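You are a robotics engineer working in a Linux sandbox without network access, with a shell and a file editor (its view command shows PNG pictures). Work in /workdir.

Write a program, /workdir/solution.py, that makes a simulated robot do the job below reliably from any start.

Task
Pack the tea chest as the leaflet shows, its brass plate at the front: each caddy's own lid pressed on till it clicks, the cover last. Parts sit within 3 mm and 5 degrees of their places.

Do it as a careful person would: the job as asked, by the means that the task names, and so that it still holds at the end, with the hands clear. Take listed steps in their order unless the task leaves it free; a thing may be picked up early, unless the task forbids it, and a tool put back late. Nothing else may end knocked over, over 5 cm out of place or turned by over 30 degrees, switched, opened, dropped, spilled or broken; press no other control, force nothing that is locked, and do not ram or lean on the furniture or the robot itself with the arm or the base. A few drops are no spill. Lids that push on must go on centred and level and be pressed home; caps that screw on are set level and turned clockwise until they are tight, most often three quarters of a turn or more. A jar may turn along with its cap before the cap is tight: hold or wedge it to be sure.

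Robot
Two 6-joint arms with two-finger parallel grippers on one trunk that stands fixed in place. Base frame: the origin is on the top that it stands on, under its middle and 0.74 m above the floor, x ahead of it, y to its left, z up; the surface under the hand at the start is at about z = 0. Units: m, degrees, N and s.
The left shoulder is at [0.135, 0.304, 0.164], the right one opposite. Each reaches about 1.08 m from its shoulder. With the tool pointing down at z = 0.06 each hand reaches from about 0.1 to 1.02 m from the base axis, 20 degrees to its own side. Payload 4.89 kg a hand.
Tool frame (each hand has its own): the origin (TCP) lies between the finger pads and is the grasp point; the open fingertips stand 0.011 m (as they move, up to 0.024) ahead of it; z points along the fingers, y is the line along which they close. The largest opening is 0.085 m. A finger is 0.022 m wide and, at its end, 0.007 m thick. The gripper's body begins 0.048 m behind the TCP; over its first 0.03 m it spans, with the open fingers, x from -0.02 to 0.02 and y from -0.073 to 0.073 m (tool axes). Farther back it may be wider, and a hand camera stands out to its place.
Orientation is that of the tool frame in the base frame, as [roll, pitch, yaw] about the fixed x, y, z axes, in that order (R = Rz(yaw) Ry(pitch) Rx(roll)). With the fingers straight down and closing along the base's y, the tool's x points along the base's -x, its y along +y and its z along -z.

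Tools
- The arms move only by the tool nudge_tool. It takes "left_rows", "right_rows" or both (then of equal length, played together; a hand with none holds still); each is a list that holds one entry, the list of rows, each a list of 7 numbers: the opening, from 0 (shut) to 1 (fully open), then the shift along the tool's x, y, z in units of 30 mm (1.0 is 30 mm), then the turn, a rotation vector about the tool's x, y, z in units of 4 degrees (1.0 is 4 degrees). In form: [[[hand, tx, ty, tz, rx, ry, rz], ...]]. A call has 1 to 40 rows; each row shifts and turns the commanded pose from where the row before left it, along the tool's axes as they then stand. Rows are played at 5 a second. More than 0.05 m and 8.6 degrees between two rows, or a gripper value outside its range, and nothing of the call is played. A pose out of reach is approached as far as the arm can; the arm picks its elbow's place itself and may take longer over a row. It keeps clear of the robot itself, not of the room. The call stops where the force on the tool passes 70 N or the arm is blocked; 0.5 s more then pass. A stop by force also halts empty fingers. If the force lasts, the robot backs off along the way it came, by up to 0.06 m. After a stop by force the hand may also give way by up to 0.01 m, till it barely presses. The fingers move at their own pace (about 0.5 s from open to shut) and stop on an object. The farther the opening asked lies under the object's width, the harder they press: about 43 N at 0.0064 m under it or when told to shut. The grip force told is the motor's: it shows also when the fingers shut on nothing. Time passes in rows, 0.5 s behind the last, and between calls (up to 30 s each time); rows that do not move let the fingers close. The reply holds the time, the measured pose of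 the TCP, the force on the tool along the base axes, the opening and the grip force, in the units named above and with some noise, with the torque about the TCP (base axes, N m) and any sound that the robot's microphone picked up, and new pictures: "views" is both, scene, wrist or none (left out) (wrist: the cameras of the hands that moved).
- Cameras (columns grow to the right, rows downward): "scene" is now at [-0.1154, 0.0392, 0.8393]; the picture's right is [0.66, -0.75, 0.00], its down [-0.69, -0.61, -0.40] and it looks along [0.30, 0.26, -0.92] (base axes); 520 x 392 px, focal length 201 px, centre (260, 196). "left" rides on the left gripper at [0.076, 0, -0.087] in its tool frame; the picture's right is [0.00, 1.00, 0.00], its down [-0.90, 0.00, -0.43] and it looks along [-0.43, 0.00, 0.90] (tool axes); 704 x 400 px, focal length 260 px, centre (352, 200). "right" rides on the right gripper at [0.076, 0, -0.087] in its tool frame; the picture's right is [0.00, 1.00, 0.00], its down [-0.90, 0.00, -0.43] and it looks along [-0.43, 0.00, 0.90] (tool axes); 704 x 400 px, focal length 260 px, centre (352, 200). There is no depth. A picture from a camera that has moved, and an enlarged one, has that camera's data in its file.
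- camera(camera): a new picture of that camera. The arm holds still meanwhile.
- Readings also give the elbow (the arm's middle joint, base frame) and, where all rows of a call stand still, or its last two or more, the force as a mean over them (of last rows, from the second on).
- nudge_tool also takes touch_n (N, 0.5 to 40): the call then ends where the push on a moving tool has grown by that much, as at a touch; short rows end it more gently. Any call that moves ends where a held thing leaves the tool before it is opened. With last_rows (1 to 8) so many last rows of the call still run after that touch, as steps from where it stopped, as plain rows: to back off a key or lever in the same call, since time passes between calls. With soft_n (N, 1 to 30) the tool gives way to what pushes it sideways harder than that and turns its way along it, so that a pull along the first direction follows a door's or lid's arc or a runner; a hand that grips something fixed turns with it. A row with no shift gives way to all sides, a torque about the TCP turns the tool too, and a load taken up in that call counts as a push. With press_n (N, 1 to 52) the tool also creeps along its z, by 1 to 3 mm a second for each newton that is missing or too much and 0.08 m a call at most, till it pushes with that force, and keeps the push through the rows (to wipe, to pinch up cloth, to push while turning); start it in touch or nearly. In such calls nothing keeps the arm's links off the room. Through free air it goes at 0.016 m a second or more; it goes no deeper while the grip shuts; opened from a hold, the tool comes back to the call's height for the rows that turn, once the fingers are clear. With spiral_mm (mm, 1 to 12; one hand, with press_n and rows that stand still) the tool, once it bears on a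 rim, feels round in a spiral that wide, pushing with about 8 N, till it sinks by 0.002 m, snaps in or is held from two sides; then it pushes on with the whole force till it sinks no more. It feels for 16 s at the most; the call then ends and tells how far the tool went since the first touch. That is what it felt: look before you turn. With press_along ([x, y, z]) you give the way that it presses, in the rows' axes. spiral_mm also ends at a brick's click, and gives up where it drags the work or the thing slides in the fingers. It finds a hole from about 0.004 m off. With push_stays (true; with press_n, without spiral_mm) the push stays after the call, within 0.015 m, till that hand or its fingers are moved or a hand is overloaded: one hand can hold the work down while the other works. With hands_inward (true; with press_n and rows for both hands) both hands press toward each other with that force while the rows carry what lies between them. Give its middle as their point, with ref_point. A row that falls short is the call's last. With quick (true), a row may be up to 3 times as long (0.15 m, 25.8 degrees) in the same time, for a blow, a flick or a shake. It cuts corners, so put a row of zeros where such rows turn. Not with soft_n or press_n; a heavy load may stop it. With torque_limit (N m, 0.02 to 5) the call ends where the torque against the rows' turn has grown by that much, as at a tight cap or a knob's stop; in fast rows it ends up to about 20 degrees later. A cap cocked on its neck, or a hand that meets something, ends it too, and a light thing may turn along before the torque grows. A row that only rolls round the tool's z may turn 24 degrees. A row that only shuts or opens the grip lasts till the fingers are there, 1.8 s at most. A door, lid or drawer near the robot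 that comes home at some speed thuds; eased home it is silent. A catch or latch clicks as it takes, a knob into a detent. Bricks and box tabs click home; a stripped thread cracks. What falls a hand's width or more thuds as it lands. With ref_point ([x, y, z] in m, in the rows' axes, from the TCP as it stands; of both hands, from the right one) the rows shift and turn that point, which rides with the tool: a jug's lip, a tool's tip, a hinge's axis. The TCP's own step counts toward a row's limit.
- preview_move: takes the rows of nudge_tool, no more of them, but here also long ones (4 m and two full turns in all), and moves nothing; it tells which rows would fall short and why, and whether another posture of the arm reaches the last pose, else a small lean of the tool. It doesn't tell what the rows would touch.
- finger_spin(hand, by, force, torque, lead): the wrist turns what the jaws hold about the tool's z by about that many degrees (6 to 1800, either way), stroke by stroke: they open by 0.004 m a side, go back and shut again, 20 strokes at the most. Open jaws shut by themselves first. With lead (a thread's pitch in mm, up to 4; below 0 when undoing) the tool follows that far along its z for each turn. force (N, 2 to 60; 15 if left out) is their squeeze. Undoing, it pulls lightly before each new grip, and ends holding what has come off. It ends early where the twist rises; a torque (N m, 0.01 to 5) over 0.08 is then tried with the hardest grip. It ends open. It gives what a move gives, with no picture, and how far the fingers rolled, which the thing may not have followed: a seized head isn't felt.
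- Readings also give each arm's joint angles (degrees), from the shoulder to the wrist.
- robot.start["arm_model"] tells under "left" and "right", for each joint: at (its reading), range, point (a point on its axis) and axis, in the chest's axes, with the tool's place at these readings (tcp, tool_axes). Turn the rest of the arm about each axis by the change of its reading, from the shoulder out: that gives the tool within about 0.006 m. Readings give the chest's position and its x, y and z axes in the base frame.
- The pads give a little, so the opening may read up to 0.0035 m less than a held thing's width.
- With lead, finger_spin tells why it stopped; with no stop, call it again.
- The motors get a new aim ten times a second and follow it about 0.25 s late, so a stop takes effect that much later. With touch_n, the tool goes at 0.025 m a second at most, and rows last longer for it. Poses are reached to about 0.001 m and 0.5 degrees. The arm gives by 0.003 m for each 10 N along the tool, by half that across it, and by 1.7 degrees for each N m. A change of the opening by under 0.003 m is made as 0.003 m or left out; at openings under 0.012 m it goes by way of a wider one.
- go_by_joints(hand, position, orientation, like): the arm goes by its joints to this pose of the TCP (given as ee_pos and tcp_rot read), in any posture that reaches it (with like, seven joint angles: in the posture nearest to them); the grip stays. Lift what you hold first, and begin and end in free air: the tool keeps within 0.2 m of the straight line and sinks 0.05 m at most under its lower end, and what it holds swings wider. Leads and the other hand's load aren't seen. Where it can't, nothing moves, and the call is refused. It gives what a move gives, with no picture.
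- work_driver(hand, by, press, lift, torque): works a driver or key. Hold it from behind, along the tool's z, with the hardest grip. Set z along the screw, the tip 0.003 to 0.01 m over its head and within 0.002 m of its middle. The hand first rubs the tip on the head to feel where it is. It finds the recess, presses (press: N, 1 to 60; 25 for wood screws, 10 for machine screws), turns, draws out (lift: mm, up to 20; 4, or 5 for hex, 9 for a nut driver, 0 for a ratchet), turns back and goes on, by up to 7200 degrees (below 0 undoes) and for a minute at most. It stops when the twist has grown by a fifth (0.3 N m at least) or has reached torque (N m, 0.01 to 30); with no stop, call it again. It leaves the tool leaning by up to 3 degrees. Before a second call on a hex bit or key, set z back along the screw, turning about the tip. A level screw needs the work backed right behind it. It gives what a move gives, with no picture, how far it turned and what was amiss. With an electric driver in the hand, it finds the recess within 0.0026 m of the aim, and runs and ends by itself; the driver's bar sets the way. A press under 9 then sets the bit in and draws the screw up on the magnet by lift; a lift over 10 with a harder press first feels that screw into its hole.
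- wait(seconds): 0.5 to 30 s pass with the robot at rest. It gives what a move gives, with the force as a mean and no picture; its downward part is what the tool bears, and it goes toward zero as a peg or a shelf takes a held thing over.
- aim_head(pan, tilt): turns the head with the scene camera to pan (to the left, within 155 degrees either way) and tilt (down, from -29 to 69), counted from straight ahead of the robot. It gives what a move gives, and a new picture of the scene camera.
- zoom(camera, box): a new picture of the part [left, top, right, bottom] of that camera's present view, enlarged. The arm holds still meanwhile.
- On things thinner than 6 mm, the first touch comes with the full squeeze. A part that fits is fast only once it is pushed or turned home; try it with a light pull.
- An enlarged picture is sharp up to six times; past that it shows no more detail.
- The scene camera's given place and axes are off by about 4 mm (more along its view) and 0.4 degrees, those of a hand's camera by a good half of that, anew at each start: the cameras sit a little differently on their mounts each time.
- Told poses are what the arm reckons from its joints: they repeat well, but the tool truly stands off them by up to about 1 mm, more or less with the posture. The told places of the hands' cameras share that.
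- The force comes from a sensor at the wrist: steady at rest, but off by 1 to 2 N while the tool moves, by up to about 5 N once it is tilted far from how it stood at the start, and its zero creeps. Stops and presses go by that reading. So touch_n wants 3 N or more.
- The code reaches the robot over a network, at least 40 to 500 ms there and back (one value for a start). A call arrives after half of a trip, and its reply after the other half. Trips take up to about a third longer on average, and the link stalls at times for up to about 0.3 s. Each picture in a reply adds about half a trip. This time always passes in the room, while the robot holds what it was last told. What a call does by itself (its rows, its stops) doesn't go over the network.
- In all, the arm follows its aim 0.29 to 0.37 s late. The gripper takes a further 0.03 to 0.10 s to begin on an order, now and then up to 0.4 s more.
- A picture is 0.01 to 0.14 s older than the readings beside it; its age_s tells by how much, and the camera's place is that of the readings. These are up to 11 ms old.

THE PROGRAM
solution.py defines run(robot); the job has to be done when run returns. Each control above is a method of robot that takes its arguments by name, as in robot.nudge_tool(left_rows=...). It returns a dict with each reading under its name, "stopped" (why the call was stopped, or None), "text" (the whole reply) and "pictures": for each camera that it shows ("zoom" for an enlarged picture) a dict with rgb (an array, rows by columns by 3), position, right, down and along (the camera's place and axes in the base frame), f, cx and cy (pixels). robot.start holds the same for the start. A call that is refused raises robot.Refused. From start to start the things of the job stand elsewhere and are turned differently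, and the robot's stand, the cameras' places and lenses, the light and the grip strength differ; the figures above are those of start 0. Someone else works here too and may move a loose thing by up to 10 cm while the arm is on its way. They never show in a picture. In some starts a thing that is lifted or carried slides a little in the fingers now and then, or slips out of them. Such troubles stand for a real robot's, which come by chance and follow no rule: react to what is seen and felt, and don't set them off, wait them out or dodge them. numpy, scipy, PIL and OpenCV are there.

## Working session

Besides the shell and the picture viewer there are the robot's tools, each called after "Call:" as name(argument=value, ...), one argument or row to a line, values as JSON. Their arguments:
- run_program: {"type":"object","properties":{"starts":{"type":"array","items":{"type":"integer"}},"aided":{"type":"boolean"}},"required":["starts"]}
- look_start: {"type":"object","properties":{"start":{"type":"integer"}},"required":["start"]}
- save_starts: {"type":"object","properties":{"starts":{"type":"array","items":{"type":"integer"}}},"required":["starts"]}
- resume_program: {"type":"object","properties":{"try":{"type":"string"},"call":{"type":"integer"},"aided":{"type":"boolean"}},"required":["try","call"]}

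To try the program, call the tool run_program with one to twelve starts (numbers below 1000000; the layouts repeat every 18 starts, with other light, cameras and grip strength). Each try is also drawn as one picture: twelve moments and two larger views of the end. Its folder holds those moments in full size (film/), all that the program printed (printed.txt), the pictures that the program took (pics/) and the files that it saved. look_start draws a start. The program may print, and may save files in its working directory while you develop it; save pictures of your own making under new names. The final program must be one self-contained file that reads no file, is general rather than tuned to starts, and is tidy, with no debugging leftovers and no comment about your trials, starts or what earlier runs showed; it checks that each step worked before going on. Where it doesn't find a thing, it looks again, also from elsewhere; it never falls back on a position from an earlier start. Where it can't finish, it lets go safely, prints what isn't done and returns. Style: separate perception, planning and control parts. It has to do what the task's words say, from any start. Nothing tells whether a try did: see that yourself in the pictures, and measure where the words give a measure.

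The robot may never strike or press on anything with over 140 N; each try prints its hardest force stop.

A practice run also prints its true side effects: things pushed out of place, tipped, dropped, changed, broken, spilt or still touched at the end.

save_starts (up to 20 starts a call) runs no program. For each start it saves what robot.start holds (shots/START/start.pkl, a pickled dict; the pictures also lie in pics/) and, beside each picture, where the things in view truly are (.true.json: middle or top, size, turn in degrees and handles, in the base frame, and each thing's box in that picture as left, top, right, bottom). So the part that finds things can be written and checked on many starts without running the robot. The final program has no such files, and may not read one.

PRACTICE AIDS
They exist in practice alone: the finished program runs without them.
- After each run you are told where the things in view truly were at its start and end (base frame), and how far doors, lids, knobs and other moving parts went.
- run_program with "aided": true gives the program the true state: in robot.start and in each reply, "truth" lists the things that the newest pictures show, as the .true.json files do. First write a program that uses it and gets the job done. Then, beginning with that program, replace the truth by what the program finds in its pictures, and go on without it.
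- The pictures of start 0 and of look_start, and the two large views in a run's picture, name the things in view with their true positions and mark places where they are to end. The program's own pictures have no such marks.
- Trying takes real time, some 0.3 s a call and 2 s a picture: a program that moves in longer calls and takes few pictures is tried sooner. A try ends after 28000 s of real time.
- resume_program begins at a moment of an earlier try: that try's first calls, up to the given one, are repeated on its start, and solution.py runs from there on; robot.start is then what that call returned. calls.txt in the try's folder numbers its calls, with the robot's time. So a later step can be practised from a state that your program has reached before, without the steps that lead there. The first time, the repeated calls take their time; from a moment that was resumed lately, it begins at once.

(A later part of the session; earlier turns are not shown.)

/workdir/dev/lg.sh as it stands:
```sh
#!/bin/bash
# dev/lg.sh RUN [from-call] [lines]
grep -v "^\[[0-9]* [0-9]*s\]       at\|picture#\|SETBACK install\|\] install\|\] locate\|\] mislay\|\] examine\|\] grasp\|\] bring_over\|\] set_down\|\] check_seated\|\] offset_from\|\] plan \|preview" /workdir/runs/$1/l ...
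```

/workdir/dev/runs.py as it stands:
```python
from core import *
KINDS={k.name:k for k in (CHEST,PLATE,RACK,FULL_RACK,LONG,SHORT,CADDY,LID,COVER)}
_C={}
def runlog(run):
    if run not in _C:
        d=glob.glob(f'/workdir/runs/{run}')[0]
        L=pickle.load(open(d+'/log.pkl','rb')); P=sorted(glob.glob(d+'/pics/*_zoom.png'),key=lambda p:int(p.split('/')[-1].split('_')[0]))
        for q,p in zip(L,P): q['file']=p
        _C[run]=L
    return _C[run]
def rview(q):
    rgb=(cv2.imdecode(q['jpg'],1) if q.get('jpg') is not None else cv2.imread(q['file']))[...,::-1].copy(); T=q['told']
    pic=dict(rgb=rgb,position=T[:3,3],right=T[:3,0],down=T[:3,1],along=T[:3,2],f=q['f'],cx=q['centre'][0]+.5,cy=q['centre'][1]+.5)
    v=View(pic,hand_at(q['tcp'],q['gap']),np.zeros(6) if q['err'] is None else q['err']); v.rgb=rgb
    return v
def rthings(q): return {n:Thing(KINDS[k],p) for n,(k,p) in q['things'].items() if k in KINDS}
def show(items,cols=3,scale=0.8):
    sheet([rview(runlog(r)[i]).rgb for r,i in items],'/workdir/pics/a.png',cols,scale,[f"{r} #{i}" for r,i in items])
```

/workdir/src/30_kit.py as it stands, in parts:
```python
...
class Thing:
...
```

```bash
cd /workdir && dev/lg.sh 034_start24 731 30; grep -n "^\[7[5-9][0-9] " runs/034_start24/log.txt | grep "  at\|fell" | head -20 | cut -c1-170; echo ======; dev/lg.sh 034_start36 0 75
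```

```text
[731 1349s] => set_down 0.4
[740 1360s] ANYHOW short 0.2 round [287. 240. 60.] s0.85 at [289.6 240.1 59.3] tilt 90 err[0.6 0.1 0.3] dyaw -1.0 TILT 90 short
[749 1383s] ANYHOW short 0.05 round [290. 240. 59.] s0.89 at [289.5 240. 59.4] tilt 90 err[0.5 0. 0.4] dyaw -3.4 TILT 90 short
[793 1418s] -> left pick (290.2,269.4,88.2 y-89.7 t29.9) drop (207.4,190.6,55.5 y-89.7 t60.0) w 0.004 open 0.02 R 0 gt 0 rack
[794 1423s] SETBACK grasp the left arm stopped: it fell short
[804 1439s] ANYHOW short 0.2 round [289. 240. 59.] s0.83 at [289.1 239.6 61.2] tilt 90 err[ 0.1 -0.4 2.2] dyaw 0.3 TILT 90 short
[813 1463s] ANYHOW short 0.05 round [289. 240. 61.] s0.91 at [289.1 239.4 59.8] tilt 90 err[ 0.1 -0.6 0.8] dyaw -0.7 TILT 90 short
[814 1463s] -> left pick (289.7,268.8,88.5 y-89.5 t30.0) drop (207.4,190.6,55.5 y-89.7 t60.0) w 0.004 open 0.02 R 0 gt 0 rack
[815 1481s] SETBACK grasp the left arm stopped: it fell short
[825 1496s] ANYHOW short 0.2 round [289. 239. 60.] s0.81 at [289. 239.6 60.9] tilt 90 err[ 0. -0.4 1.9] dyaw 4.5 TILT 90 short
[834 1520s] ANYHOW short 0.05 round [289. 240. 61.] s0.91 at [289. 239.5 59.9] tilt 90 err[ 0. -0.5 0.9] dyaw -1.1 TILT 90 short
[835 1520s] -> left pick (289.7,269.0,88.7 y-89.4 t30.0) drop (207.4,190.6,55.5 y-89.7 t60.0) w 0.004 open 0.02 R 0 gt 0 rack
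[836 1538s] SETBACK grasp the left arm stopped: it fell short
[846 1553s] ANYHOW short 0.2 round [289. 240. 60.] s0.84 at [289.3 239.4 60.6] tilt 90 err[ 0.3 -0.6 1.6] dyaw 2.3 TILT 90 short
[855 1578s] ANYHOW short 0.05 round [289. 239. 61.] s0.90 at [289.1 239.6 59.9] tilt 90 err[ 0.1 -0.4 0.9] dyaw 0.2 TILT 90 short
[856 1578s] -> left pick (289.6,269.1,88.6 y-89.3 t30.0) drop (207.4,190.6,55.5 y-89.7 t60.0) w 0.004 open 0.02 R 0 gt 0 rack
[857 1597s] SETBACK grasp the left arm stopped: it fell short
[867 1612s] ANYHOW short 0.2 round [289. 240. 60.] s0.82 at [289.2 239.4 60.7] tilt 90 err[ 0.2 -0.6 1.7] dyaw 0.3 TILT 90 short
[876 1637s] ANYHOW short 0.05 round [289. 239. 61.] s0.89 at [289.3 239.4 59.6] tilt 90 err[ 0.3 -0.6 0.6] dyaw -0.3 TILT 90 short
[877 1637s] -> left pick (289.9,268.9,88.3 y-89.4 t30.0) drop (207.4,190.6,55.5 y-89.7 t60.0) w 0.004 open 0.02 R 0 gt 0 rack
[878 1655s] SETBACK grasp the left arm stopped: it fell short
[888 1670s] ANYHOW short 0.2 round [289. 239. 60.] s0.81 at [289.2 239.4 61.1] tilt 90 err[ 0.2 -0.6 2.1] dyaw 0.9 TILT 90 short
[897 1693s] ANYHOW short 0.05 round [289. 239. 61.] s0.90 at [289. 239.6 60.3] tilt 90 err[ 0. -0.4 1.3] dyaw -1.4 TILT 90 short
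[898 1693s] -> left pick (289.6,269.0,89.0 y-89.4 t30.0) drop (207.4,190.6,55.5 y-89.7 t60.0) w 0.004 open 0.02 R 0 gt 0 rack
[899 1711s] SETBACK grasp the left arm stopped: it fell short
[901 1714s] END ['first short', 'long'] real 2820 cpu 716
692:[794 1423s] SETBACK grasp the left arm stopped: it fell short
693:[794 1423s] SETBACK install the left arm stopped: it fell short
694:[795 1425s]       at (291.2,291.5,159.7 y-89.8 t29.9) aim [291.2 291.5 160. ] F [ 0.8 -0.3 -0.2] M [-3.  8. -1.]
======
[0 0s] search 
[54 101s] fit#14 refit long 0.74 (236.0,620.2,4.0 y0.3 t0.0)  err[-1. 0.2 -0. ] dyaw 0.3 TILT 0 long
[57 101s] -> left pick (235.7,676.3,47.2 y90.3 t20.0) drop (236.1,329.8,51.2 y-89.7 t20.0) w 0.004 open 0.02 R 0 gt 0 chest
[59 107s] fit#15 refit long 0.96 (236.6,620.3,4.0 y0.3 t0.0)  err[-0.4 0.3 -0. ] dyaw 0.3 TILT 0 long
[63 113s] gap 0.0039
[64 116s] DROP long 8 of 10
[75 132s] ANYHOW long 0.2 round [261. 539. 22.] s0.82 at [260.7 536.1 30.6] tilt 68 err[-1.3 0.1 -0.4] dyaw 0.7 TILT 70 long
[84 162s] ANYHOW long 0.05 round [261. 536. 31.] s0.87 at [260.7 536.3 31.4] tilt 69 err[-1.3 0.3 0.4] dyaw 0.7 TILT 70 long
[85 162s] -> left pick (262.6,532.9,41.2 y34.7 t47.7) drop (225.8,640.5,91.0 y0.3 t30.0) w 0.044 open 0.06 R 0 gt 90 rack
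[87 189s] fit#22 refit long 0.88 (271.5,519.9,23.4 y118.7 t68.8)  err[-2.2 0.7 0.4] dyaw 0.7 TILT 70 long
[91 197s] gap 0.0441
[95 202s] fit#23 fit_held long 0.81 (271.8,620.6,185.0 y-89.5 t90.0)  err[ 1.6 0.6 -0. ] dyaw -48.5 TILT 89 long
[95 202s] fit#23 refit rack 0.98 (196.5,619.6,0.0 y0.3 t0.0)  
[108 220s] SETBACK set_down the left arm stopped: it fell short
[118 232s] ANYHOW long 0.2 round [236. 640. 88.] s0.88 at [235.1 640.4 85.9] tilt 90 err[-0.9 0.4 -2.1] dyaw -0.4 TILT 90 long
[127 258s] ANYHOW long 0.05 round [235. 640. 86.] s0.88 at [235.1 640.3 88.5] tilt 90 err[-0.9 0.3 0.5] dyaw -19.9 TILT 90 long
[134 258s] -> left pick (245.2,640.3,115.1 y-0.2 t29.6) drop (246.7,619.8,115.0 y0.3 t30.0) w 0.044 open 0.06 R 0 gt 90 rack
[136 291s] fit#30 refit long 0.92 (234.6,618.6,88.5 y-109.9 t89.9)  err[-1.3 0.6 0.5] dyaw -19.9 TILT 90 long
[140 298s] gap 0.0441
[144 301s] fit#31 fit_held long 0.95 (271.1,598.0,183.8 y-66.3 t89.9)  err[-1. 0. -0.2] dyaw -5.3 TILT 90 long
[144 301s] fit#31 refit rack 0.69 (195.2,620.6,0.0 y0.2 t0.0)  
[155 316s] => set_down 0.2
[164 327s] ANYHOW long 0.2 round [235. 621. 88.] s0.89 at [235. 620.5 87.1] tilt 90 err[-1. 0.5 -0.9] dyaw -2.8 TILT 90 long
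[173 356s] ANYHOW long 0.05 round [235. 621. 87.] s0.89 at [235.6 620.8 88.3] tilt 90 err[-0.4 0.8 0.3] dyaw -12.3 TILT 90 long
[180 356s] -> left pick (245.7,620.9,115.0 y0.6 t29.6) drop (245.5,600.8,115.0 y0.2 t30.0) w 0.044 open 0.06 R 0 gt 90 rack
[182 392s] fit#38 refit long 0.96 (235.3,598.8,88.4 y-102.8 t89.9)  err[-0.8 0.8 0.3] dyaw -12.8 TILT 90 long
[186 399s] gap 0.0441
[190 402s] fit#39 fit_held long 0.94 (270.9,579.1,184.1 y-179.8 t89.7)  err[-0.3 0.1 0. ] dyaw 4.2 TILT 90 long
[190 402s] fit#39 refit rack 0.69 (195.3,620.5,0.0 y0.3 t0.0)  
[207 425s] => set_down -0.8
[216 437s] ANYHOW long 0.2 round [235. 601. 88.] s0.88 at [233.8 601.1 87.4] tilt 90 err[-1.2 0.1 -0.6] dyaw -3.5 TILT 90 long
[225 470s] ANYHOW long 0.05 round [234. 601. 87.] s0.90 at [233.9 601.4 88.5] tilt 90 err[-1.1 0.4 0.5] dyaw -6.8 TILT 90 long
[232 470s] -> left pick (243.7,601.5,115.3 y0.4 t29.0) drop (245.4,640.8,115.0 y0.3 t30.0) w 0.044 open 0.06 R 0 gt 90 rack
[234 501s] fit#46 refit long 0.94 (233.9,579.3,88.6 y-97.2 t89.9)  err[-1.1 0.3 0.5] dyaw -7.2 TILT 90 long
[238 508s] gap 0.0441
[242 510s] fit#47 fit_held long 0.96 (270.8,619.5,184.3 y-63.0 t90.0)  err[-1.3 1.5 0.3] dyaw 77.0 TILT 90 long
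[242 510s] fit#47 refit rack 0.97 (195.5,620.6,0.0 y0.3 t0.0)  
[253 525s] => set_down 0.3
[262 536s] ANYHOW long 0.2 round [235. 641. 88.] s0.89 at [235.6 639.8 87. ] tilt 90 err[-1.4 -0.2 -1. ] dyaw 43.9 TILT 90 long
[271 565s] ANYHOW long 0.05 round [236. 640. 87.] s0.89 at [235.6 639.9 88.6] tilt 90 err[-1.4 -0.1 0.6] dyaw 65.3 TILT 90 long
[278 565s] -> left pick (245.8,640.1,115.1 y0.8 t30.1) drop (245.8,600.9,115.0 y0.3 t30.0) w 0.044 open 0.06 R 0 gt 90 rack
[280 598s] fit#54 refit long 0.93 (235.7,618.1,88.6 y148.2 t89.9)  err[-1.6 0.1 0.6] dyaw 65.2 TILT 90 long
[284 604s] gap 0.0441
[288 607s] fit#55 fit_held long 0.93 (271.1,579.3,184.3 y150.1 t89.8)  err[-1. 0.3 0.2] dyaw 29.1 TILT 90 long
[288 607s] fit#55 refit rack 0.69 (195.3,620.4,0.0 y0.3 t0.0)  
[300 623s] => set_down -0.3
[309 635s] ANYHOW long 0.2 round [235. 601. 88.] None
[318 667s] ANYHOW long 0.2 round [150. 606. 22.] None
[327 698s] ANYHOW long 0.2 round [410. 606. 22.] s0.57 at [428. 548.7 21.3] tilt 154 err[182. -51.3 -66.7] dyaw -89.6 TILT 90 long
[336 727s] ANYHOW long 0.05 round [428. 549. 21.] None
[345 758s] ANYHOW long 0.2 round [235. 601. 88.] None
[361 797s] ANYHOW long 0.2 round [150. 386. 22.] None
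[373 832s] ANYHOW long 0.2 round [410. 386. 22.] s0.64 at [429.7 327.1 25.4] tilt 158 err[ 183.7 -272.9 -62.6] dyaw -89.6 TILT 90 long
[382 864s] ANYHOW long 0.05 round [430. 327. 25.] None
[391 892s] ANYHOW long 0.2 round [150. 826. 22.] s0.72 at [193.4 589.4 59.9] tilt 162 err[-52.6 -10.6 -28.1] dyaw 89.3 TILT 90 long
[400 922s] ANYHOW long 0.05 round [193. 589. 60.] s0.75 at [277.3 430. 118.2] tilt 104 err[ 31.3 -170. 30.2] dyaw 47.9 TILT 90 long
[401 922s] -> left pick (279.0,398.4,109.8 y89.6 t59.8) drop (235.3,619.8,58.7 y90.3 t45.0) w 0.004 open 0.02 R 0 gt 0 rack
[403 950s] fit#85 refit long 0.22 (275.9,451.6,123.4 y139.9 t76.4)  err[ 31.6 -169.7 30.2] dyaw 49.9 TILT 90 long
[403 950s] SETBACK grasp the long was not where it had been
[413 967s] fit#88 refit caddy 0.21 (100.7,233.1,0.0 y-0.0 t0.0)  err[-0.3 0.1 0.3] dyaw -9.0 TILT 0 blue
[413 967s] ANYHOW long 0.2 round [277. 430. 118.] None
[427 1008s] ANYHOW long 0.2 round [150. 386. 22.] None
[439 1046s] ANYHOW long 0.2 round [410. 386. 22.] s0.63 at [429.8 339.4 25.4] tilt 159 err[ 183.8 -260.6 -62.6] dyaw -89.6 TILT 90 long
[448 1078s] ANYHOW long 0.05 round [430. 339. 25.] s0.75 at [279.3 321.1 59.7] tilt 121 err[ 33.3 -278.9 -28.3] dyaw 81.1 TILT 90 long
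[449 1078s] -> left pick (288.1,341.7,77.2 y-85.9 t45.5) drop (245.5,620.6,115.0 y0.3 t30.0) w 0.044 open 0.06 R 0 gt 90 rack
[451 1108s] fit#97 refit long 0.23 (264.1,319.7,70.9 y170.6 t59.5)  err[ 37. -279.1 -28.3] dyaw 80.6 TILT 90 long
[451 1108s] SETBACK grasp the long was not where it had been
[461 1125s] ANYHOW long 0.2 round [279. 321. 60.] None
[477 1161s] ANYHOW long 0.2 round [150. 386. 22.] None
[489 1198s] ANYHOW long 0.2 round [410. 386. 22.] s0.55 at [427.4 299.5 21.1] tilt 148 err[ 181.4 -300.5 -66.9] dyaw -89.4 TILT 90 long
[498 1226s] ANYHOW long 0.05 round [427. 300. 21.] s0.88 at [213.6 319.1 50.1] tilt 90 err[ -32.4 -280.9 -37.9] dyaw 0.3 TILT 90 long
[498 1226s] plan_to_table long 
[506 1259s] plan_to_table blue caddy 
[512 1274s] -> right pick (99.3,232.0,66.2 y-0.0 t0.0) drop (370.0,46.0,66.2 y-0.0 t0.0) w 0.048 open 0.064 R 0 gt 0 None
[514 1280s] fit#112 refit caddy 0.95 (100.7,232.7,0.0 y-0.0 t0.0)  err[-0.3 -0.3 0.3] dyaw -9.0 TILT 0 blue
```

```bash
cd /workdir && grep "^\[10[5-9] " runs/034_start36/log.txt | cut -c1-170; echo ======41; dev/lg.sh 034_start41 95 50; echo ======44; dev/lg.sh 034_start44 44 22;  dev/lg.sh 034_start44 310 20; grep -B3 -A22 Traceback runs/034_start44/log.txt | grep "File\|Error" | cut -c1-150
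```

```text
[105 217s]       at (226.1,639.3,90.4 y0.3 t30.3) aim [226.1 638.6  88.2] F [ 3.3 -3.1  6.9] M [ 7. 25.  4.]
[108 220s] SETBACK set_down the left arm stopped: it fell short
[108 220s] SETBACK install the left arm stopped: it fell short
[109 222s]       at (219.4,639.0,218.5 y0.3 t30.0) aim [218.9 638.7 218. ] F [ 2.7 -1.4  0.1] M [14. 35.  4.]
[109 222s] install long divider
[109 222s] mislay long divider
[109 222s] locate long divider   
======41
[103 160s] ANYHOW short 0.2 round [288. 13. 30.] s0.96 at [287.8 31.8 54.7] tilt 94 err[ 0.8 0.8 -0.3] dyaw -0.2 TILT 92 short
[112 185s] ANYHOW short 0.05 round [288. 32. 55.] s0.86 at [288. 31.8 54.8] tilt 92 err[ 1. 0.8 -0.2] dyaw -0.2 TILT 92 short
[113 185s] -> left pick (208.1,178.4,66.2 y90.0 t20.0) drop (245.4,13.4,70.1 y-0.0 t20.0) w 0.004 open 0.02 R 0 gt 0 chest
[115 200s] fit#23 refit short 0.91 (207.3,220.5,4.0 y0.0 t0.0)  err[ 0.3 0.5 -0. ] dyaw 0.0 TILT 0 short
[119 207s] gap 0.004
[123 212s] fit#24 fit_held short 0.89 (322.3,15.1,100.2 y-89.8 t0.1)  err[1.3 0.1 0.2] dyaw 0.2 TILT 1 short
[123 212s] fit#24 refit chest 0.91 (287.9,-15.5,0.1 y-0.0 t0.0)  
[153 259s] SETBACK set_down it caught on a rim
[157 262s] fit#25 fit_held short 0.73 (321.6,14.9,100.3 y-90.3 t0.2)  err[-0.4 2. -1.7] dyaw 0.7 TILT 4 short
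[157 262s] fit#25 refit chest 0.91 (288.1,-15.2,0.1 y-0.0 t0.0)  
[184 304s] stop row 3 (left hand): touch None gap 0.004 0.0853
[188 310s] => set_down 5.6
[188 310s] press_home first short
[192 315s] stop row 1 (left hand): touch None gap 0.0 0.0853
[194 319s] SETBACK press_home it did not go home
[204 331s] ANYHOW short 0.2 round [288. 14. 30.] s0.88 at [295.9 38.3 53.5] tilt 89 err[0.9 0.3 0.5] dyaw 0.1 TILT 90 short
[213 359s] ANYHOW short 0.05 round [296. 38. 54.] s0.86 at [296. 38.5 52.9] tilt 90 err[ 1. 0.5 -0.1] dyaw 0.1 TILT 90 short
[214 359s] -> left pick (242.1,39.4,73.0 y-0.9 t49.8) drop (218.4,220.6,116.0 y-0.0 t30.0) w 0.044 open 0.06 R 0 gt 90 rack
[216 394s] fit#32 refit short 0.75 (297.4,60.7,52.9 y-90.6 t90.0)  err[ 2.2 0.7 -0.1] dyaw 0.4 TILT 90 short
[220 401s] gap 0.0443
[224 407s] fit#33 fit_held short 0.75 (241.9,244.9,154.7 y179.9 t89.8)  err[ 0.8 0.9 -1.2] dyaw 16.9 TILT 92 short
[224 407s] fit#33 refit rack 0.96 (247.9,221.1,0.0 y-0.1 t0.0)  
[236 425s] => set_down -1.1
[245 437s] ANYHOW short 0.2 round [208. 221. 60.] s0.88 at [207.9 223.4 58.1] tilt 90 err[ 0.9 0.4 -0.9] dyaw -90.0 TILT 90 short
[254 463s] ANYHOW short 0.05 round [208. 223. 58.] s0.92 at [207.9 223.1 59.8] tilt 90 err[0.9 0.1 0.8] dyaw 2.7 TILT 90 short
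[255 463s] -> left pick (207.7,188.9,76.8 y-89.9 t60.0) drop (207.8,204.1,60.2 y89.9 t30.0) w 0.004 open 0.02 R 0 gt 0 rack
[257 484s] fit#40 refit short 0.94 (207.3,244.7,59.8 y-87.2 t90.0)  err[ 0.3 -0.3 0.8] dyaw 2.8 TILT 90 short
[261 490s] gap 0.004
[265 500s] fit#41 fit_held short 0.81 (207.7,258.8,117.5 y0.1 t0.1)  err[0.7 0.7 0.5] dyaw 0.1 TILT 0 short
[265 500s] fit#41 refit rack 0.96 (247.7,220.2,0.0 y0.0 t0.0)  
[276 517s] => set_down 0.7
[279 522s] fit#42 refit short 0.81 (210.4,220.0,4.0 y0.0 t0.0)  err[2.4 1. 0. ] dyaw 0.0 TILT 3 short
[280 522s] -> left pick (210.5,177.8,66.2 y90.0 t20.0) drop (245.9,13.9,70.3 y-0.0 t20.0) w 0.004 open 0.02 R 0 gt 0 chest
[282 527s] fit#43 refit short 0.66 (210.0,220.0,4.0 y0.2 t0.0)  err[2. 1. 0.] dyaw 0.2 TILT 3 short
[286 534s] gap 0.004
[290 539s] fit#44 fit_held short 0.75 (322.8,15.3,99.9 y-90.1 t0.2)  err[ 1.9 -0.6 -0.1] dyaw -1.1 TILT 2 short
[290 539s] fit#44 refit chest 0.92 (287.6,-15.1,-0.0 y0.0 t0.0)  
[324 591s] SETBACK set_down it caught on a rim
[328 594s] fit#45 fit_held short 0.82 (322.0,16.0,99.9 y-89.9 t0.2)  err[2. 0.9 0.9] dyaw 0.1 TILT 2 short
[328 594s] fit#45 refit chest 0.91 (287.7,-14.9,0.1 y-0.0 t0.0)  
[357 639s] SETBACK set_down it caught on a rim
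[358 640s] put_back
[387 687s] SETBACK set_down it caught on a rim
[399 701s] ANYHOW short 0.2 round [211. 218. 39.] s0.84 at [211.9 218.5 38.4] tilt 0 err[ 1.9 0.5 -1.6] dyaw 0.1 TILT 0 short
[408 733s] ANYHOW short 0.05 round [212. 219. 38.] s0.89 at [211.3 218.3 40.6] tilt 0 err[1.3 0.3 0.6] dyaw 0.2 TILT 0 short
[411 749s] fit#52 refit short 0.94 (211.2,218.4,18.6 y0.1 t0.0)  err[1.2 0.4 0.6] dyaw 0.1 TILT 0 short
[412 749s] -> left pick (211.3,176.2,80.9 y-89.9 t20.0) drop (245.6,14.1,70.4 y180.0 t20.0) w 0.004 open 0.02 R 0 gt 0 chest
[414 756s] fit#53 refit short 0.95 (211.0,218.2,18.6 y0.3 t0.0)  err[1. 0.2 0.6] dyaw 0.3 TILT 0 short
[418 762s] gap 0.004
[422 768s] fit#54 fit_held short 0.93 (251.8,15.1,99.2 y-90.1 t0.1)  err[-0.2 0.1 0.2] dyaw -0.1 TILT 0 short
======44
[46 79s] gap 0.0041
[47 81s] DROP long 4 of 6
[58 98s] ANYHOW long 0.2 round [337. 151. 22.] s0.81 at [325.2 244.6 17.5] tilt 51 err[ 0.2 -1.4 -0.5] dyaw 0.1 TILT 55 long
[67 127s] ANYHOW long 0.05 round [325. 245. 18.] s0.77 at [325.1 244.7 19. ] tilt 49 err[ 0.1 -1.3 1. ] dyaw 0.1 TILT 55 long
[68 127s] -> left pick (316.5,286.8,49.2 y89.1 t9.4) drop (338.5,227.3,48.9 y-89.9 t0.0) w 0.004 open 0.068 R 40 gt 0 rack
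[70 149s] fit#19 refit long 0.76 (307.7,244.8,4.7 y179.2 t49.4)  err[-0.6 -1.5 1. ] dyaw 0.2 TILT 55 long
[76 165s] SETBACK grasp the fingers did not close on it
[86 179s] fit#22 refit short 0.57 (258.1,269.0,4.0 y0.2 t0.0)  err[ 1.1 -1. -0. ] dyaw 0.2 TILT 0 short
[86 179s] ANYHOW long 0.2 round [324. 245. 19.] s0.83 at [325.8 244.6 17.3] tilt 50 err[ 0.8 -1.4 -0.7] dyaw -0.1 TILT 55 long
[95 207s] fit#25 refit short 0.54 (298.5,268.6,4.0 y0.1 t0.0)  err[-0.5 -1.4 -0. ] dyaw 0.1 TILT 7 short
[95 207s] ANYHOW long 0.05 round [326. 245. 17.] s0.71 at [325. 244.6 19.2] tilt 50 err[ 0. -1.4 1.2] dyaw 0.4 TILT 55 long
[96 207s] -> left pick (316.3,286.2,49.9 y-90.5 t9.8) drop (338.3,311.3,48.9 y-89.9 t0.0) w 0.004 open 0.068 R 40 gt 0 rack
[98 229s] fit#26 refit long 0.75 (307.7,245.0,5.0 y-0.7 t49.8)  err[-0.5 -1.4 1.2] dyaw 0.3 TILT 55 long
[104 244s] SETBACK grasp the fingers did not close on it
[114 259s] fit#29 refit short 0.58 (298.5,269.0,4.0 y0.1 t0.0)  err[-0.5 -1. -0. ] dyaw 0.1 TILT 7 short
[114 259s] fit#29 refit short 0.54 (258.2,268.9,4.0 y0.1 t0.0)  err[ 1.2 -1.1 -0. ] dyaw 0.1 TILT 0 short
[114 259s] ANYHOW long 0.2 round [325. 245. 19.] s0.77 at [308.9 244.9 26.1] tilt 6 err[ 1.9 -1.1 0.1] dyaw -0.1 TILT 5 long
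[123 298s] fit#32 refit short 0.47 (302.2,268.4,4.0 y0.1 t0.0)  err[ 3.2 -1.6 -0. ] dyaw 0.1 TILT 7 short
[123 298s] ANYHOW long 0.05 round [309. 245. 26.] s0.62 at [301.3 226.7 27.6] tilt 167 err[ -5.7 -19.3 1.6] dyaw 0.0 TILT 5 long
[132 334s] fit#35 refit short 0.58 (302.6,267.6,4.0 y-0.1 t0.0)  err[ 3.6 -2.4 -0. ] dyaw -0.1 TILT 7 short
[132 334s] ANYHOW long 0.2 round [410. 254. 22.] s0.64 at [302.7 243.1 26.3] tilt 169 err[-4.3 -2.9 0.3] dyaw 0.0 TILT 5 long
[141 373s] ANYHOW long 0.05 round [303. 243. 26.] s0.73 at [311.6 240.2 26.8] tilt 14 err[ 4.6 -5.8 0.8] dyaw -0.1 TILT 5 long
[316 749s] => set_down -0.4
[319 753s] fit#64 refit short 0.81 (339.1,268.7,4.0 y0.1 t0.0)  err[ 1.1 -1.3 0. ] dyaw 0.1 TILT 0 short
[320 753s] -> left pick (339.0,290.7,44.9 y-89.9 t0.0) drop (316.0,6.6,48.7 y0.1 t0.0) w 0.004 open 0.02 R 0 gt 0 chest
[322 759s] fit#65 refit short 0.97 (338.5,268.6,4.0 y-0.0 t0.0)  err[ 0.5 -1.4 0. ] dyaw -0.0 TILT 0 short
[326 766s] gap 0.0041
[327 770s] DROP second short 10 of 12
[338 784s] ANYHOW short 0.2 round [342. 69. 22.] s0.83 at [355.4 147.1 30.2] tilt 73 err[ 1.4 -0.9 -0.8] dyaw -0.4 TILT 72 short
[347 808s] ANYHOW short 0.05 round [355. 147. 30.] s0.90 at [355. 147. 31.3] tilt 72 err[ 1. -1. 0.3] dyaw -0.3 TILT 72 short
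[349 808s] -> left pick (388.5,118.3,71.7 y122.2 t38.0) drop (278.6,269.1,116.0 y0.0 t30.0) w 0.044 open 0.06 G R 0 gt 90 rack
[351 843s] fit#72 refit short 0.71 (372.3,158.4,24.6 y40.6 t72.1)  err[ 0.5 -0.7 0.3] dyaw -0.4 TILT 72 short
[352 844s] Traceback (most recent call last):
[352 844s] END ['first short', 'long'] real 1520 cpu 301
  File "solution.py", line 2366, in run
  File "solution.py", line 2290, in run
  File "solution.py", line 2280, in pack
  File "solution.py", line 2263, in persist
  File "solution.py", line 2398, in _inst
  File "solution.py", line 2350, in g
  File "solution.py", line 2236, in install
  File "solution.py", line 2095, in fetch
```

```bash
cd /workdir && echo ======43; dev/lg.sh 034_start43 110 75
```

```text
======43
[120 185s] ANYHOW short 0.2 round [251. 650. 22.] s0.75 at [250.4 663.1 27.4] tilt 172 err[ 3.4 -6.9 1.4] dyaw 0.5 TILT 0 short
[129 214s] ANYHOW short 0.05 round [250. 663. 27.] s0.79 at [247.6 668.4 26.2] tilt 0 err[ 0.6 -1.6 0.2] dyaw 0.7 TILT 0 short
[132 236s] fit#26 refit short 0.94 (247.5,669.1,4.2 y-179.3 t0.0)  err[ 0.5 -0.9 0.2] dyaw 0.7 TILT 0 short
[133 236s] -> left pick (247.0,703.1,45.1 y90.7 t0.0) drop (321.8,464.5,48.4 y0.3 t0.0) w 0.004 open 0.02 R 0 gt 0 chest
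[135 241s] fit#27 refit short 0.89 (247.7,669.1,4.2 y-179.4 t0.0)  err[ 0.7 -0.9 0.2] dyaw 0.6 TILT 0 short
[139 247s] gap 0.0041
[143 252s] fit#28 fit_held short 0.75 (323.3,462.8,100.9 y90.5 t0.3)  err[-0.7 -1.1 3.9] dyaw -0.5 TILT 5 short
[143 252s] fit#28 refit chest 0.85 (288.3,434.8,0.2 y0.4 t0.0)  
[173 293s] stop row 1 (left hand): touch None gap 0.0041 0.0852
[177 299s] SETBACK set_down it came to rest 12 mm above its seat
[181 302s] fit#29 fit_held short 0.83 (325.4,463.1,100.7 y90.4 t0.2)  err[ 0.4 -1. 2.7] dyaw 0.4 TILT 3 short
[181 302s] fit#29 refit chest 0.86 (287.1,432.6,0.2 y0.5 t0.0)  
[203 333s] stop row 3 (left hand): touch None gap 0.0041 0.0852
[208 340s] => set_down 1.9
[211 343s] fit#30 refit chest 0.90 (286.9,433.2,-0.3 y0.4 t0.0)  
[211 343s] fit#30 refit short 0.63 (286.6,462.3,7.7 y90.6 t0.0)  err[-0.4 -0.7 -0.3] dyaw 0.6 TILT 0 short
[211 343s] => offset_from_seat 0.1
[214 347s] fit#31 refit short 0.80 (207.7,668.6,4.0 y0.3 t0.0)  err[ 0.7 -1.4 -0. ] dyaw 0.3 TILT 0 short
[215 347s] -> left pick (207.5,702.6,44.9 y90.3 t0.0) drop (321.1,404.4,48.7 y0.4 t0.0) w 0.004 open 0.02 R 0 gt 0 chest
[217 351s] fit#32 refit short 0.88 (207.4,668.7,4.0 y0.1 t0.0)  err[ 0.4 -1.3 -0. ] dyaw 0.1 TILT 0 short
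[221 358s] gap 0.0041
[222 360s] DROP second short 7 of 9
[233 374s] ANYHOW short 0.2 round [286. 544. 22.] s0.60 at [283.3 585.8 17.8] tilt 125 err[ 1.3 -2.2 -0.2] dyaw 0.1 TILT 130 short
[242 399s] ANYHOW short 0.05 round [283. 586. 18.] s0.76 at [282.4 586.5 17.9] tilt 130 err[ 0.4 -1.5 -0.1] dyaw -0.0 TILT 130 short
[243 399s] -> left pick (273.8,580.8,52.6 y-113.3 t35.9) drop (207.5,700.7,52.5 y90.3 t60.0) w 0.004 open 0.048 R 25 gt 90 rack
[245 436s] fit#39 refit short 0.87 (266.5,591.4,32.1 y157.8 t49.7)  err[ 0.3 -2.3 -0.1] dyaw -0.2 TILT 130 short
[249 443s] gap 0.0041
[253 452s] fit#40 fit_held short 0.75 (208.2,723.8,161.6 y90.1 t90.0)  err[ 1.2 1.8 -1.4] dyaw 87.1 TILT 92 short
[253 452s] fit#40 refit rack 0.93 (246.8,667.8,0.0 y0.2 t0.0)  
[268 473s] => set_down -1.0
[277 486s] ANYHOW short 0.2 round [207. 668. 60.] s0.90 at [206.3 665.8 60.1] tilt 90 err[ 0.3 -2.2 1.1] dyaw -65.9 TILT 90 short
[286 508s] ANYHOW short 0.05 round [206. 666. 60.] s0.92 at [206.6 666.4 59.4] tilt 90 err[ 0.6 -1.6 0.4] dyaw -74.1 TILT 90 short
[287 508s] -> left pick (216.9,666.5,85.9 y0.4 t30.0) drop (217.0,687.7,86.0 y0.2 t30.0) w 0.044 open 0.06 R 0 gt 90 rack
[289 542s] fit#47 refit short 0.94 (206.2,688.9,59.4 y-164.0 t90.0)  err[ 0.4 -1.1 0.4] dyaw -74.0 TILT 90 short
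[293 548s] gap 0.0439
[297 551s] fit#48 fit_held short 0.73 (242.4,708.6,154.6 y-150.0 t89.8)  err[ 0.4 -0.4 -0.3] dyaw -21.0 TILT 89 short
[297 551s] fit#48 refit rack 0.98 (247.2,669.0,0.0 y0.2 t0.0)  
[309 567s] => set_down -0.2
[318 577s] ANYHOW short 0.2 round [207. 689. 60.] None
[327 599s] ANYHOW short 0.2 round [150. 653. 22.] None
[336 626s] ANYHOW short 0.2 round [150. 873. 22.] None
[345 649s] ANYHOW short 0.2 round [207. 689. 60.] s0.70 at [283.2 499.5 41.1] tilt 97 err[-3.8 36.5 11.1] dyaw 0.5 TILT 0 short
[354 676s] ANYHOW short 0.05 round [283. 500. 41.] s0.65 at [328.4 410.7 30. ] tilt 112 err[ 41.4 -52.3 0. ] dyaw -89.3 TILT 0 short
[354 676s] plan_to_table yellow caddy 
[358 693s] -> left pick (299.9,281.1,66.2 y-0.0 t0.0) drop (350.0,113.2,66.2 y-0.0 t0.0) w 0.048 open 0.064 R 0 gt 0 None
[360 698s] fit#65 refit caddy 0.08 (301.5,278.3,0.0 y-0.0 t0.0)  err[59.5 5.3 0.3] dyaw -9.0 TILT 0 yellow
[360 698s] SETBACK grasp the yellow caddy was not where it had been
[370 708s] ANYHOW caddy 0.2 round [300. 281. 30.] s0.81 at [228.1 268.2 30.7] tilt 0 err[ 0.1 -1.8 0.7] dyaw -142.9 TILT 0 yellow
[379 734s] ANYHOW caddy 0.05 round [228. 268. 31.] s0.84 at [228.5 269.1 29.8] tilt 0 err[ 0.5 -0.9 -0.3] dyaw -8.0 TILT 0 yellow
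[388 758s] ANYHOW short 0.2 round [328. 411. 30.] None
[397 778s] ANYHOW short 0.2 round [410. 433. 22.] None
[426 828s] ANYHOW short 0.2 round [328. 411. 30.] None
[435 849s] ANYHOW short 0.2 round [410. 213. 22.] s0.73 at [267.4 394. 54.8] tilt 90 err[-19.6 -69. 24.8] dyaw -89.5 TILT 0 short
[447 884s] ANYHOW short 0.05 round [267. 394. 55.] s0.56 at [363.1 414.4 51.8] tilt 68 err[ 76.1 -48.6 21.8] dyaw -89.4 TILT 0 short
[459 917s] ANYHOW short 0.2 round [410. 653. 22.] s0.77 at [291.2 499.4 44.7] tilt 90 err[ 4.2 36.4 14.7] dyaw 0.4 TILT 0 short
[468 942s] ANYHOW short 0.05 round [291. 499. 45.] s0.76 at [294.8 451.9 31.9] tilt 160 err[ 7.8 -11.1 1.9] dyaw -89.2 TILT 0 short
[469 942s] -> left pick (284.0,510.0,60.7 y90.5 t60.9) drop (287.2,659.6,118.2 y90.2 t30.0) w 0.004 open 0.02 R 0 gt 90 rack
[471 980s] fit#94 refit short 0.61 (287.2,449.6,52.7 y-179.6 t19.7)  err[ 7.6 -13. 1.9] dyaw -89.6 TILT 0 short
[475 987s] gap 0.0067
[479 992s] fit#95 fit_held short 0.70 (288.1,708.4,157.8 y-89.9 t90.0)  err[ 1.1 0.4 -11.2] dyaw 0.1 TILT 93 short
[479 992s] fit#95 refit rack 0.80 (248.4,669.1,0.0 y0.2 t0.0)  
[482 997s] stop row 3 (left hand): the force on the tool passed its limit at 83 N (the readings are from after the heard None gap 0.0041 0.0852
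[512 1038s] SETBACK set_down it caught on a rim
[517 1042s] fit#96 fit_held short 0.81 (289.6,713.3,160.6 y-59.5 t89.9)  err[ 1.5 6.3 -31.4] dyaw 29.5 TILT 90 short
[517 1042s] fit#96 refit rack 0.79 (248.5,668.9,0.0 y0.2 t0.0)  
[550 1088s] SETBACK set_down it caught on a rim
[551 1090s] put_back
[555 1098s] stop row 2 (left hand): touch None gap 0.0084 0.0852
[561 1106s] SETBACK set_down it came to rest 15 mm above its seat
[573 1126s] fit#99 refit lid 0.15 (410.6,429.5,0.0 y-0.0 t0.0)  err[-53.4 -3.5 -0.7] dyaw 20.0 TILT 0 black
[573 1126s] ANYHOW short 0.2 round [296. 450. 49.] s0.78 at [255. 440.3 63.8] tilt 2 err[-28. -45.7 11.8] dyaw 75.8 TILT 30 short
[583 1161s] ANYHOW short 0.05 round [255. 440. 64.] s0.84 at [294.7 430.8 41.1] tilt 149 err[ 11.7 -55.2 -10.9] dyaw 83.8 TILT 30 short
[584 1161s] -> left pick (300.7,484.5,81.2 y-72.7 t41.4) drop (208.3,701.5,118.3 y90.2 t45.0) w 0.004 open 0.02 R 0 gt 90 rack
[587 1201s] fit#103 refit short 0.73 (305.6,430.5,59.9 y10.9 t31.3)  err[ 11.3 -53.6 -10.9] dyaw 83.9 TILT 30 short
[590 1205s] stop row 2 (left hand): touch None gap 0.0199 0.0852
```

```bash
cd /workdir && grep -H "left the tool" runs/*/log.txt | grep -v SETBACK | cut -c1-95; ls runs/*/log.txt | wc -l; for r in 46 48 49; do echo ===== $r; dev/lg.sh 034_start$r 0 400 | awk '/DROP second/{f=1} f' | grep -v "fit#.*refit \(rack\|chest\)" | head -24; done
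```

```text
runs/021_start10/log.txt:[77 104s]    stopped stopped in row 8 (left hand): the held thing left
runs/021_start12/log.txt:[196 304s]    stopped stopped in row 2 (left hand): the held thing lef
runs/028_start22/log.txt:[82 111s]    stopped stopped in row 6 (left hand): the held thing left
runs/029_start19/log.txt:[75 114s]    stopped stopped in row 5 (left hand): the held thing left
runs/029_start25/log.txt:[48 66s]    stopped stopped in row 5 (left hand): the held thing left 
runs/030_start22/log.txt:[127 169s]    stopped stopped in row 2 (left hand): the held thing lef
runs/030_start35/log.txt:[96 130s]    stopped stopped in row 2 (left hand): the held thing left
runs/034_start40/log.txt:[47 69s]    stopped stopped in row 2 (left hand): the held thing left 
runs/034_start45/log.txt:[136 230s]    stopped stopped in row 5 (left hand): the held thing lef
75
===== 46
[205 333s] DROP second short 11 of 13
[216 344s] ANYHOW short 0.2 round [284. 5. 22.] s0.93 at [291.2 38.1 54.2] tilt 90 err[1.2 2.1 0.2] dyaw 0.2 TILT 90 short
[225 364s] ANYHOW short 0.05 round [291. 38. 54.] s0.91 at [291.3 37.9 53.9] tilt 90 err[ 1.3 1.9 -0.1] dyaw 0.2 TILT 90 short
[226 364s] -> left pick (344.8,19.7,73.6 y-18.8 t60.0) drop (267.5,201.4,116.0 y-0.1 t30.0) w 0.044 open 0.06 G R 0 gt 90 rack
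[228 399s] fit#42 refit short 0.90 (297.4,59.2,53.9 y71.3 t90.0)  err[ 0.4 2.3 -0.1] dyaw 0.3 TILT 90 short
[231 402s] stop row 1 (left hand): touch None gap 0.06 0.0853
[233 404s] SETBACK grasp the fingers met something on the way down
[243 415s] ANYHOW short 0.2 round [290. 38. 54.] s0.94 at [291.2 38. 54.2] tilt 90 err[1.2 2. 0.2] dyaw 0.2 TILT 90 short
[252 439s] ANYHOW short 0.05 round [291. 38. 54.] s0.92 at [291.1 38. 53.9] tilt 90 err[ 1.1 2. -0.1] dyaw 0.2 TILT 90 short
[261 439s] -> left pick (276.2,43.1,77.4 y-18.8 t30.0) drop (230.8,221.4,75.3 y-0.1 t60.0) w 0.044 open 0.06 G R 0 gt 90 rack
[263 474s] fit#49 refit short 0.91 (299.7,58.5,53.9 y71.2 t90.0)  err[ 2.6 1.7 -0.1] dyaw 0.2 TILT 90 short
[267 480s] gap 0.044
[271 485s] fit#50 fit_held short 0.58 (244.4,244.2,154.3 y-116.4 t90.0)  err[ 1.5 2.2 -2.8] dyaw 41.6 TILT 89 short
[284 500s] => set_down -2.5
[293 512s] ANYHOW short 0.2 round [207. 221. 60.] None
[302 536s] ANYHOW short 0.2 round [150. 209. 22.] s0.86 at [249.1 -38.1 43.1] tilt 90 err[-37.9 -54.1 13.1] dyaw 89.6 TILT 1 short
[311 560s] ANYHOW short 0.05 round [249. -38. 43.] s1.00 at [358.9 -22.8 22.4] tilt 33 err[ 71.9 -38.8 -7.6] dyaw -89.6 TILT 1 short
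[312 560s] -> left pick (363.3,-5.4,57.8 y-89.8 t15.8) drop (207.2,203.3,58.0 y90.0 t15.0) w 0.004 open 0.048 R 25 gt 0 rack
[314 577s] fit#60 refit short 0.41 (363.4,-22.4,4.0 y-0.5 t33.0)  err[ 64.5 -38.7 -7.6] dyaw 89.5 TILT 1 short
[314 577s] SETBACK grasp the second short was not where it had been
[324 589s] ANYHOW short 0.2 round [359. -23. 22.] None
[333 610s] ANYHOW short 0.2 round [410. -11. 22.] s0.69 at [496.6 38.3 20.9] tilt 150 err[209.6 22.3 -9.1] dyaw -89.2 TILT 1 short
[342 630s] ANYHOW short 0.05 round [497. 38. 21.] None
[351 652s] ANYHOW short 0.2 round [ 410. -231. 22.] s0.55 at [ 484.5 -312.4 19.1] tilt 144 err[ 197.5 -328.4 -10.9] dyaw -89.3 TILT 1 short
===== 48
[185 362s] DROP second short 2 of 4
[196 378s] ANYHOW short 0.2 round [303. 247. 22.] s0.94 at [339.5 220.4 20.7] tilt 94 err[ 0.5 -1.6 1.7] dyaw 1.3 TILT 91 short
[205 407s] ANYHOW short 0.05 round [340. 220. 21.] s0.87 at [339.4 219.9 20.8] tilt 96 err[ 0.4 -2.1 1.8] dyaw 0.8 TILT 91 short
[205 407s] plan_to_table cover 
[209 424s] -> left pick (438.2,254.9,80.7 y-4.3 t0.0) drop (160.0,133.0,80.7 y-0.0 t0.0) w 0.022 open 0.038 R 0 gt 0 None
[211 428s] fit#42 refit cover 0.87 (435.9,260.5,0.0 y-4.2 t0.0)  err[ 0.9 -1.5 -0.8] dyaw 0.8 TILT 0 chest
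[215 435s] gap 0.022
[219 440s] fit#43 fit_held cover 0.90 (195.3,131.6,99.2 y0.0 t0.3)  err[ 1.1 -1.4 0.4] dyaw 0.0 TILT 0 chest
[226 451s] => set_down 0.1
[235 462s] ANYHOW short 0.2 round [339. 220. 21.] s0.92 at [339.2 220.1 19.8] tilt 95 err[ 0.2 -1.9 0.8] dyaw 0.8 TILT 91 short
[244 489s] ANYHOW short 0.05 round [339. 220. 20.] s0.94 at [339.5 220.5 19. ] tilt 93 err[ 0.5 -1.5 -0. ] dyaw 0.6 TILT 91 short
[245 489s] -> left pick (347.4,270.5,46.0 y-97.5 t42.2) drop (267.4,268.2,116.0 y0.5 t30.0) w 0.044 open 0.06 R 0 gt 90 rack
[247 526s] fit#50 refit short 0.82 (317.2,221.6,20.0 y171.6 t87.2)  err[-0. -3.3 -0. ] dyaw 0.6 TILT 91 short
[251 535s] gap 0.044
[255 542s] fit#51 fit_held short 0.81 (292.0,243.5,155.9 y-149.7 t89.8)  err[-0.1 -2.5 -2.1] dyaw 0.3 TILT 91 short
[272 569s] => set_down -1.9
[281 584s] ANYHOW short 0.2 round [257. 269. 60.] s0.87 at [256.6 269.3 59. ] tilt 90 err[ 0.6 -1.7 0. ] dyaw -89.0 TILT 90 short
[290 607s] ANYHOW short 0.05 round [257. 269. 59.] s0.93 at [257. 269.4 59.4] tilt 90 err[ 1. -1.6 0.4] dyaw 7.7 TILT 90 short
[343 647s] -> right pick (267.0,269.2,86.0 y-0.8 t29.4) drop (267.3,249.0,86.0 y0.2 t30.0) w 0.044 open 0.06 R 0 gt 90 rack
[345 696s] fit#61 refit short 0.96 (257.0,248.8,59.4 y-83.6 t89.9)  err[ 1.4 -0.2 0.4] dyaw 7.4 TILT 90 short
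[349 703s] gap 0.044
[353 706s] fit#62 fit_held short 0.85 (292.6,227.4,155.4 y-89.8 t90.0)  err[1.5 0.4 0.4] dyaw 0.2 TILT 90 short
[365 725s] => set_down -0.0
[374 737s] ANYHOW short 0.2 round [258. 250. 60.] s0.61 at [383.4 301.8 31.4] tilt 139 err[132.4 51.8 -27.6] dyaw 80.5 TILT 90 short
===== 49
[185 304s] DROP second short 3 of 5
[196 319s] ANYHOW short 0.2 round [223. 620. 22.] s0.80 at [186.2 666.4 13. ] tilt 125 err[-0.8 0.4 -0. ] dyaw -0.6 TILT 122 short
[205 346s] ANYHOW short 0.05 round [186. 666. 13.] s0.90 at [186.6 666.1 13.4] tilt 124 err[-0.4 0.1 0.4] dyaw -0.1 TILT 122 short
[221 346s] -> left pick (181.7,713.8,46.9 y90.1 t21.6) drop (206.5,718.0,51.0 y90.0 t15.0) w 0.004 open 0.068 R 40 gt 180 rack
[223 386s] fit#40 refit short 0.85 (205.0,666.3,25.5 y-0.4 t56.5)  err[-0.4 0.6 0.4] dyaw -0.4 TILT 122 short
[229 394s] SETBACK grasp the fingers did not close on it
[239 408s] ANYHOW short 0.2 round [187. 667. 13.] s0.92 at [172.8 663.1 3.9] tilt 97 err[-0.2 0.1 -0.1] dyaw 0.2 TILT 96 short
[248 436s] ANYHOW short 0.05 round [173. 663. 4.] s0.90 at [172.7 662.8 4.6] tilt 95 err[-0.3 -0.2 0.6] dyaw 0.4 TILT 96 short
[248 436s] plan_to_table second short 
[260 481s] ANYHOW short 0.2 round [173. 663. 5.] s0.88 at [173. 663. 4.6] tilt 90 err[ 0. -0. 0.6] dyaw 0.1 TILT 96 short
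[269 510s] ANYHOW short 0.05 round [173. 663. 5.] s0.80 at [172.6 663. 6.6] tilt 90 err[-0.4 0. 2.6] dyaw 0.1 TILT 96 short
[269 510s] plan_to_table second short 
[281 556s] ANYHOW short 0.2 round [173. 663. 7.] s0.90 at [172.8 663. 5.2] tilt 90 err[-0.2 0. 1.2] dyaw 0.1 TILT 96 short
[290 584s] ANYHOW short 0.05 round [173. 663. 5.] s0.81 at [172.5 664.2 6.6] tilt 90 err[-0.5 1.2 2.6] dyaw 0.1 TILT 96 short
[290 584s] plan_to_table second short 
[302 629s] ANYHOW short 0.2 round [172. 664. 7.] s0.89 at [172.7 663.2 5.8] tilt 90 err[-0.3 0.2 1.8] dyaw 0.0 TILT 96 short
[311 657s] ANYHOW short 0.05 round [173. 663. 6.] s0.82 at [172.6 664.2 6.5] tilt 90 err[-0.4 1.2 2.5] dyaw 0.1 TILT 96 short
[311 657s] plan_to_table second short 
[323 703s] ANYHOW short 0.2 round [173. 664. 7.] s0.90 at [172.6 663. 5.2] tilt 90 err[-0.4 0. 1.2] dyaw 0.1 TILT 96 short
[332 731s] ANYHOW short 0.05 round [173. 663. 5.] s0.81 at [172.4 664.2 6.6] tilt 90 err[-0.6 1.2 2.6] dyaw 0.1 TILT 96 short
[332 731s] plan_to_table second short 
[344 776s] ANYHOW short 0.2 round [172. 664. 7.] s0.90 at [172.9 663.1 4.8] tilt 90 err[-0.1 0.1 0.8] dyaw 0.0 TILT 96 short
[353 805s] ANYHOW short 0.05 round [173. 663. 5.] s0.81 at [172.5 664.2 6.8] tilt 90 err[-0.5 1.2 2.8] dyaw 0.1 TILT 96 short
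[353 805s] plan_to_table second short 
```

```bash
cd /workdir/dev && cat > /tmp/t3.py <<'E'
import sys; sys.path.insert(0,'/workdir/dev')
from runs import *
it=[]
for run,mid in (('034_start36',(235,601,88)),('034_start43',(207,689,60)),('034_start46',(207,221,60)),('034_start48',(258,250,60))):
    L=runlog(run)
    for i,q in enumerate(L):
        if 'anyhow' in q and q['anyhow'][4]==0.2:
            n,k,p,paint,rad,known,res=q['anyhow']; t=Thing(KINDS[k],p)
            if norm(t.middle*1000-mid)<2 and (res is None or norm(res[:3,3]-p[:3,3])>0.1): print(run,i,n); it+=[(run,j) for j in range(i-2,i+1)]; break
show(it,3,0.65)
E
python3 /tmp/t3.py | cut -c1-200
```

```text
034_start36 58 3
034_start43 51 3
034_start46 53 3
034_start48 65 3
```

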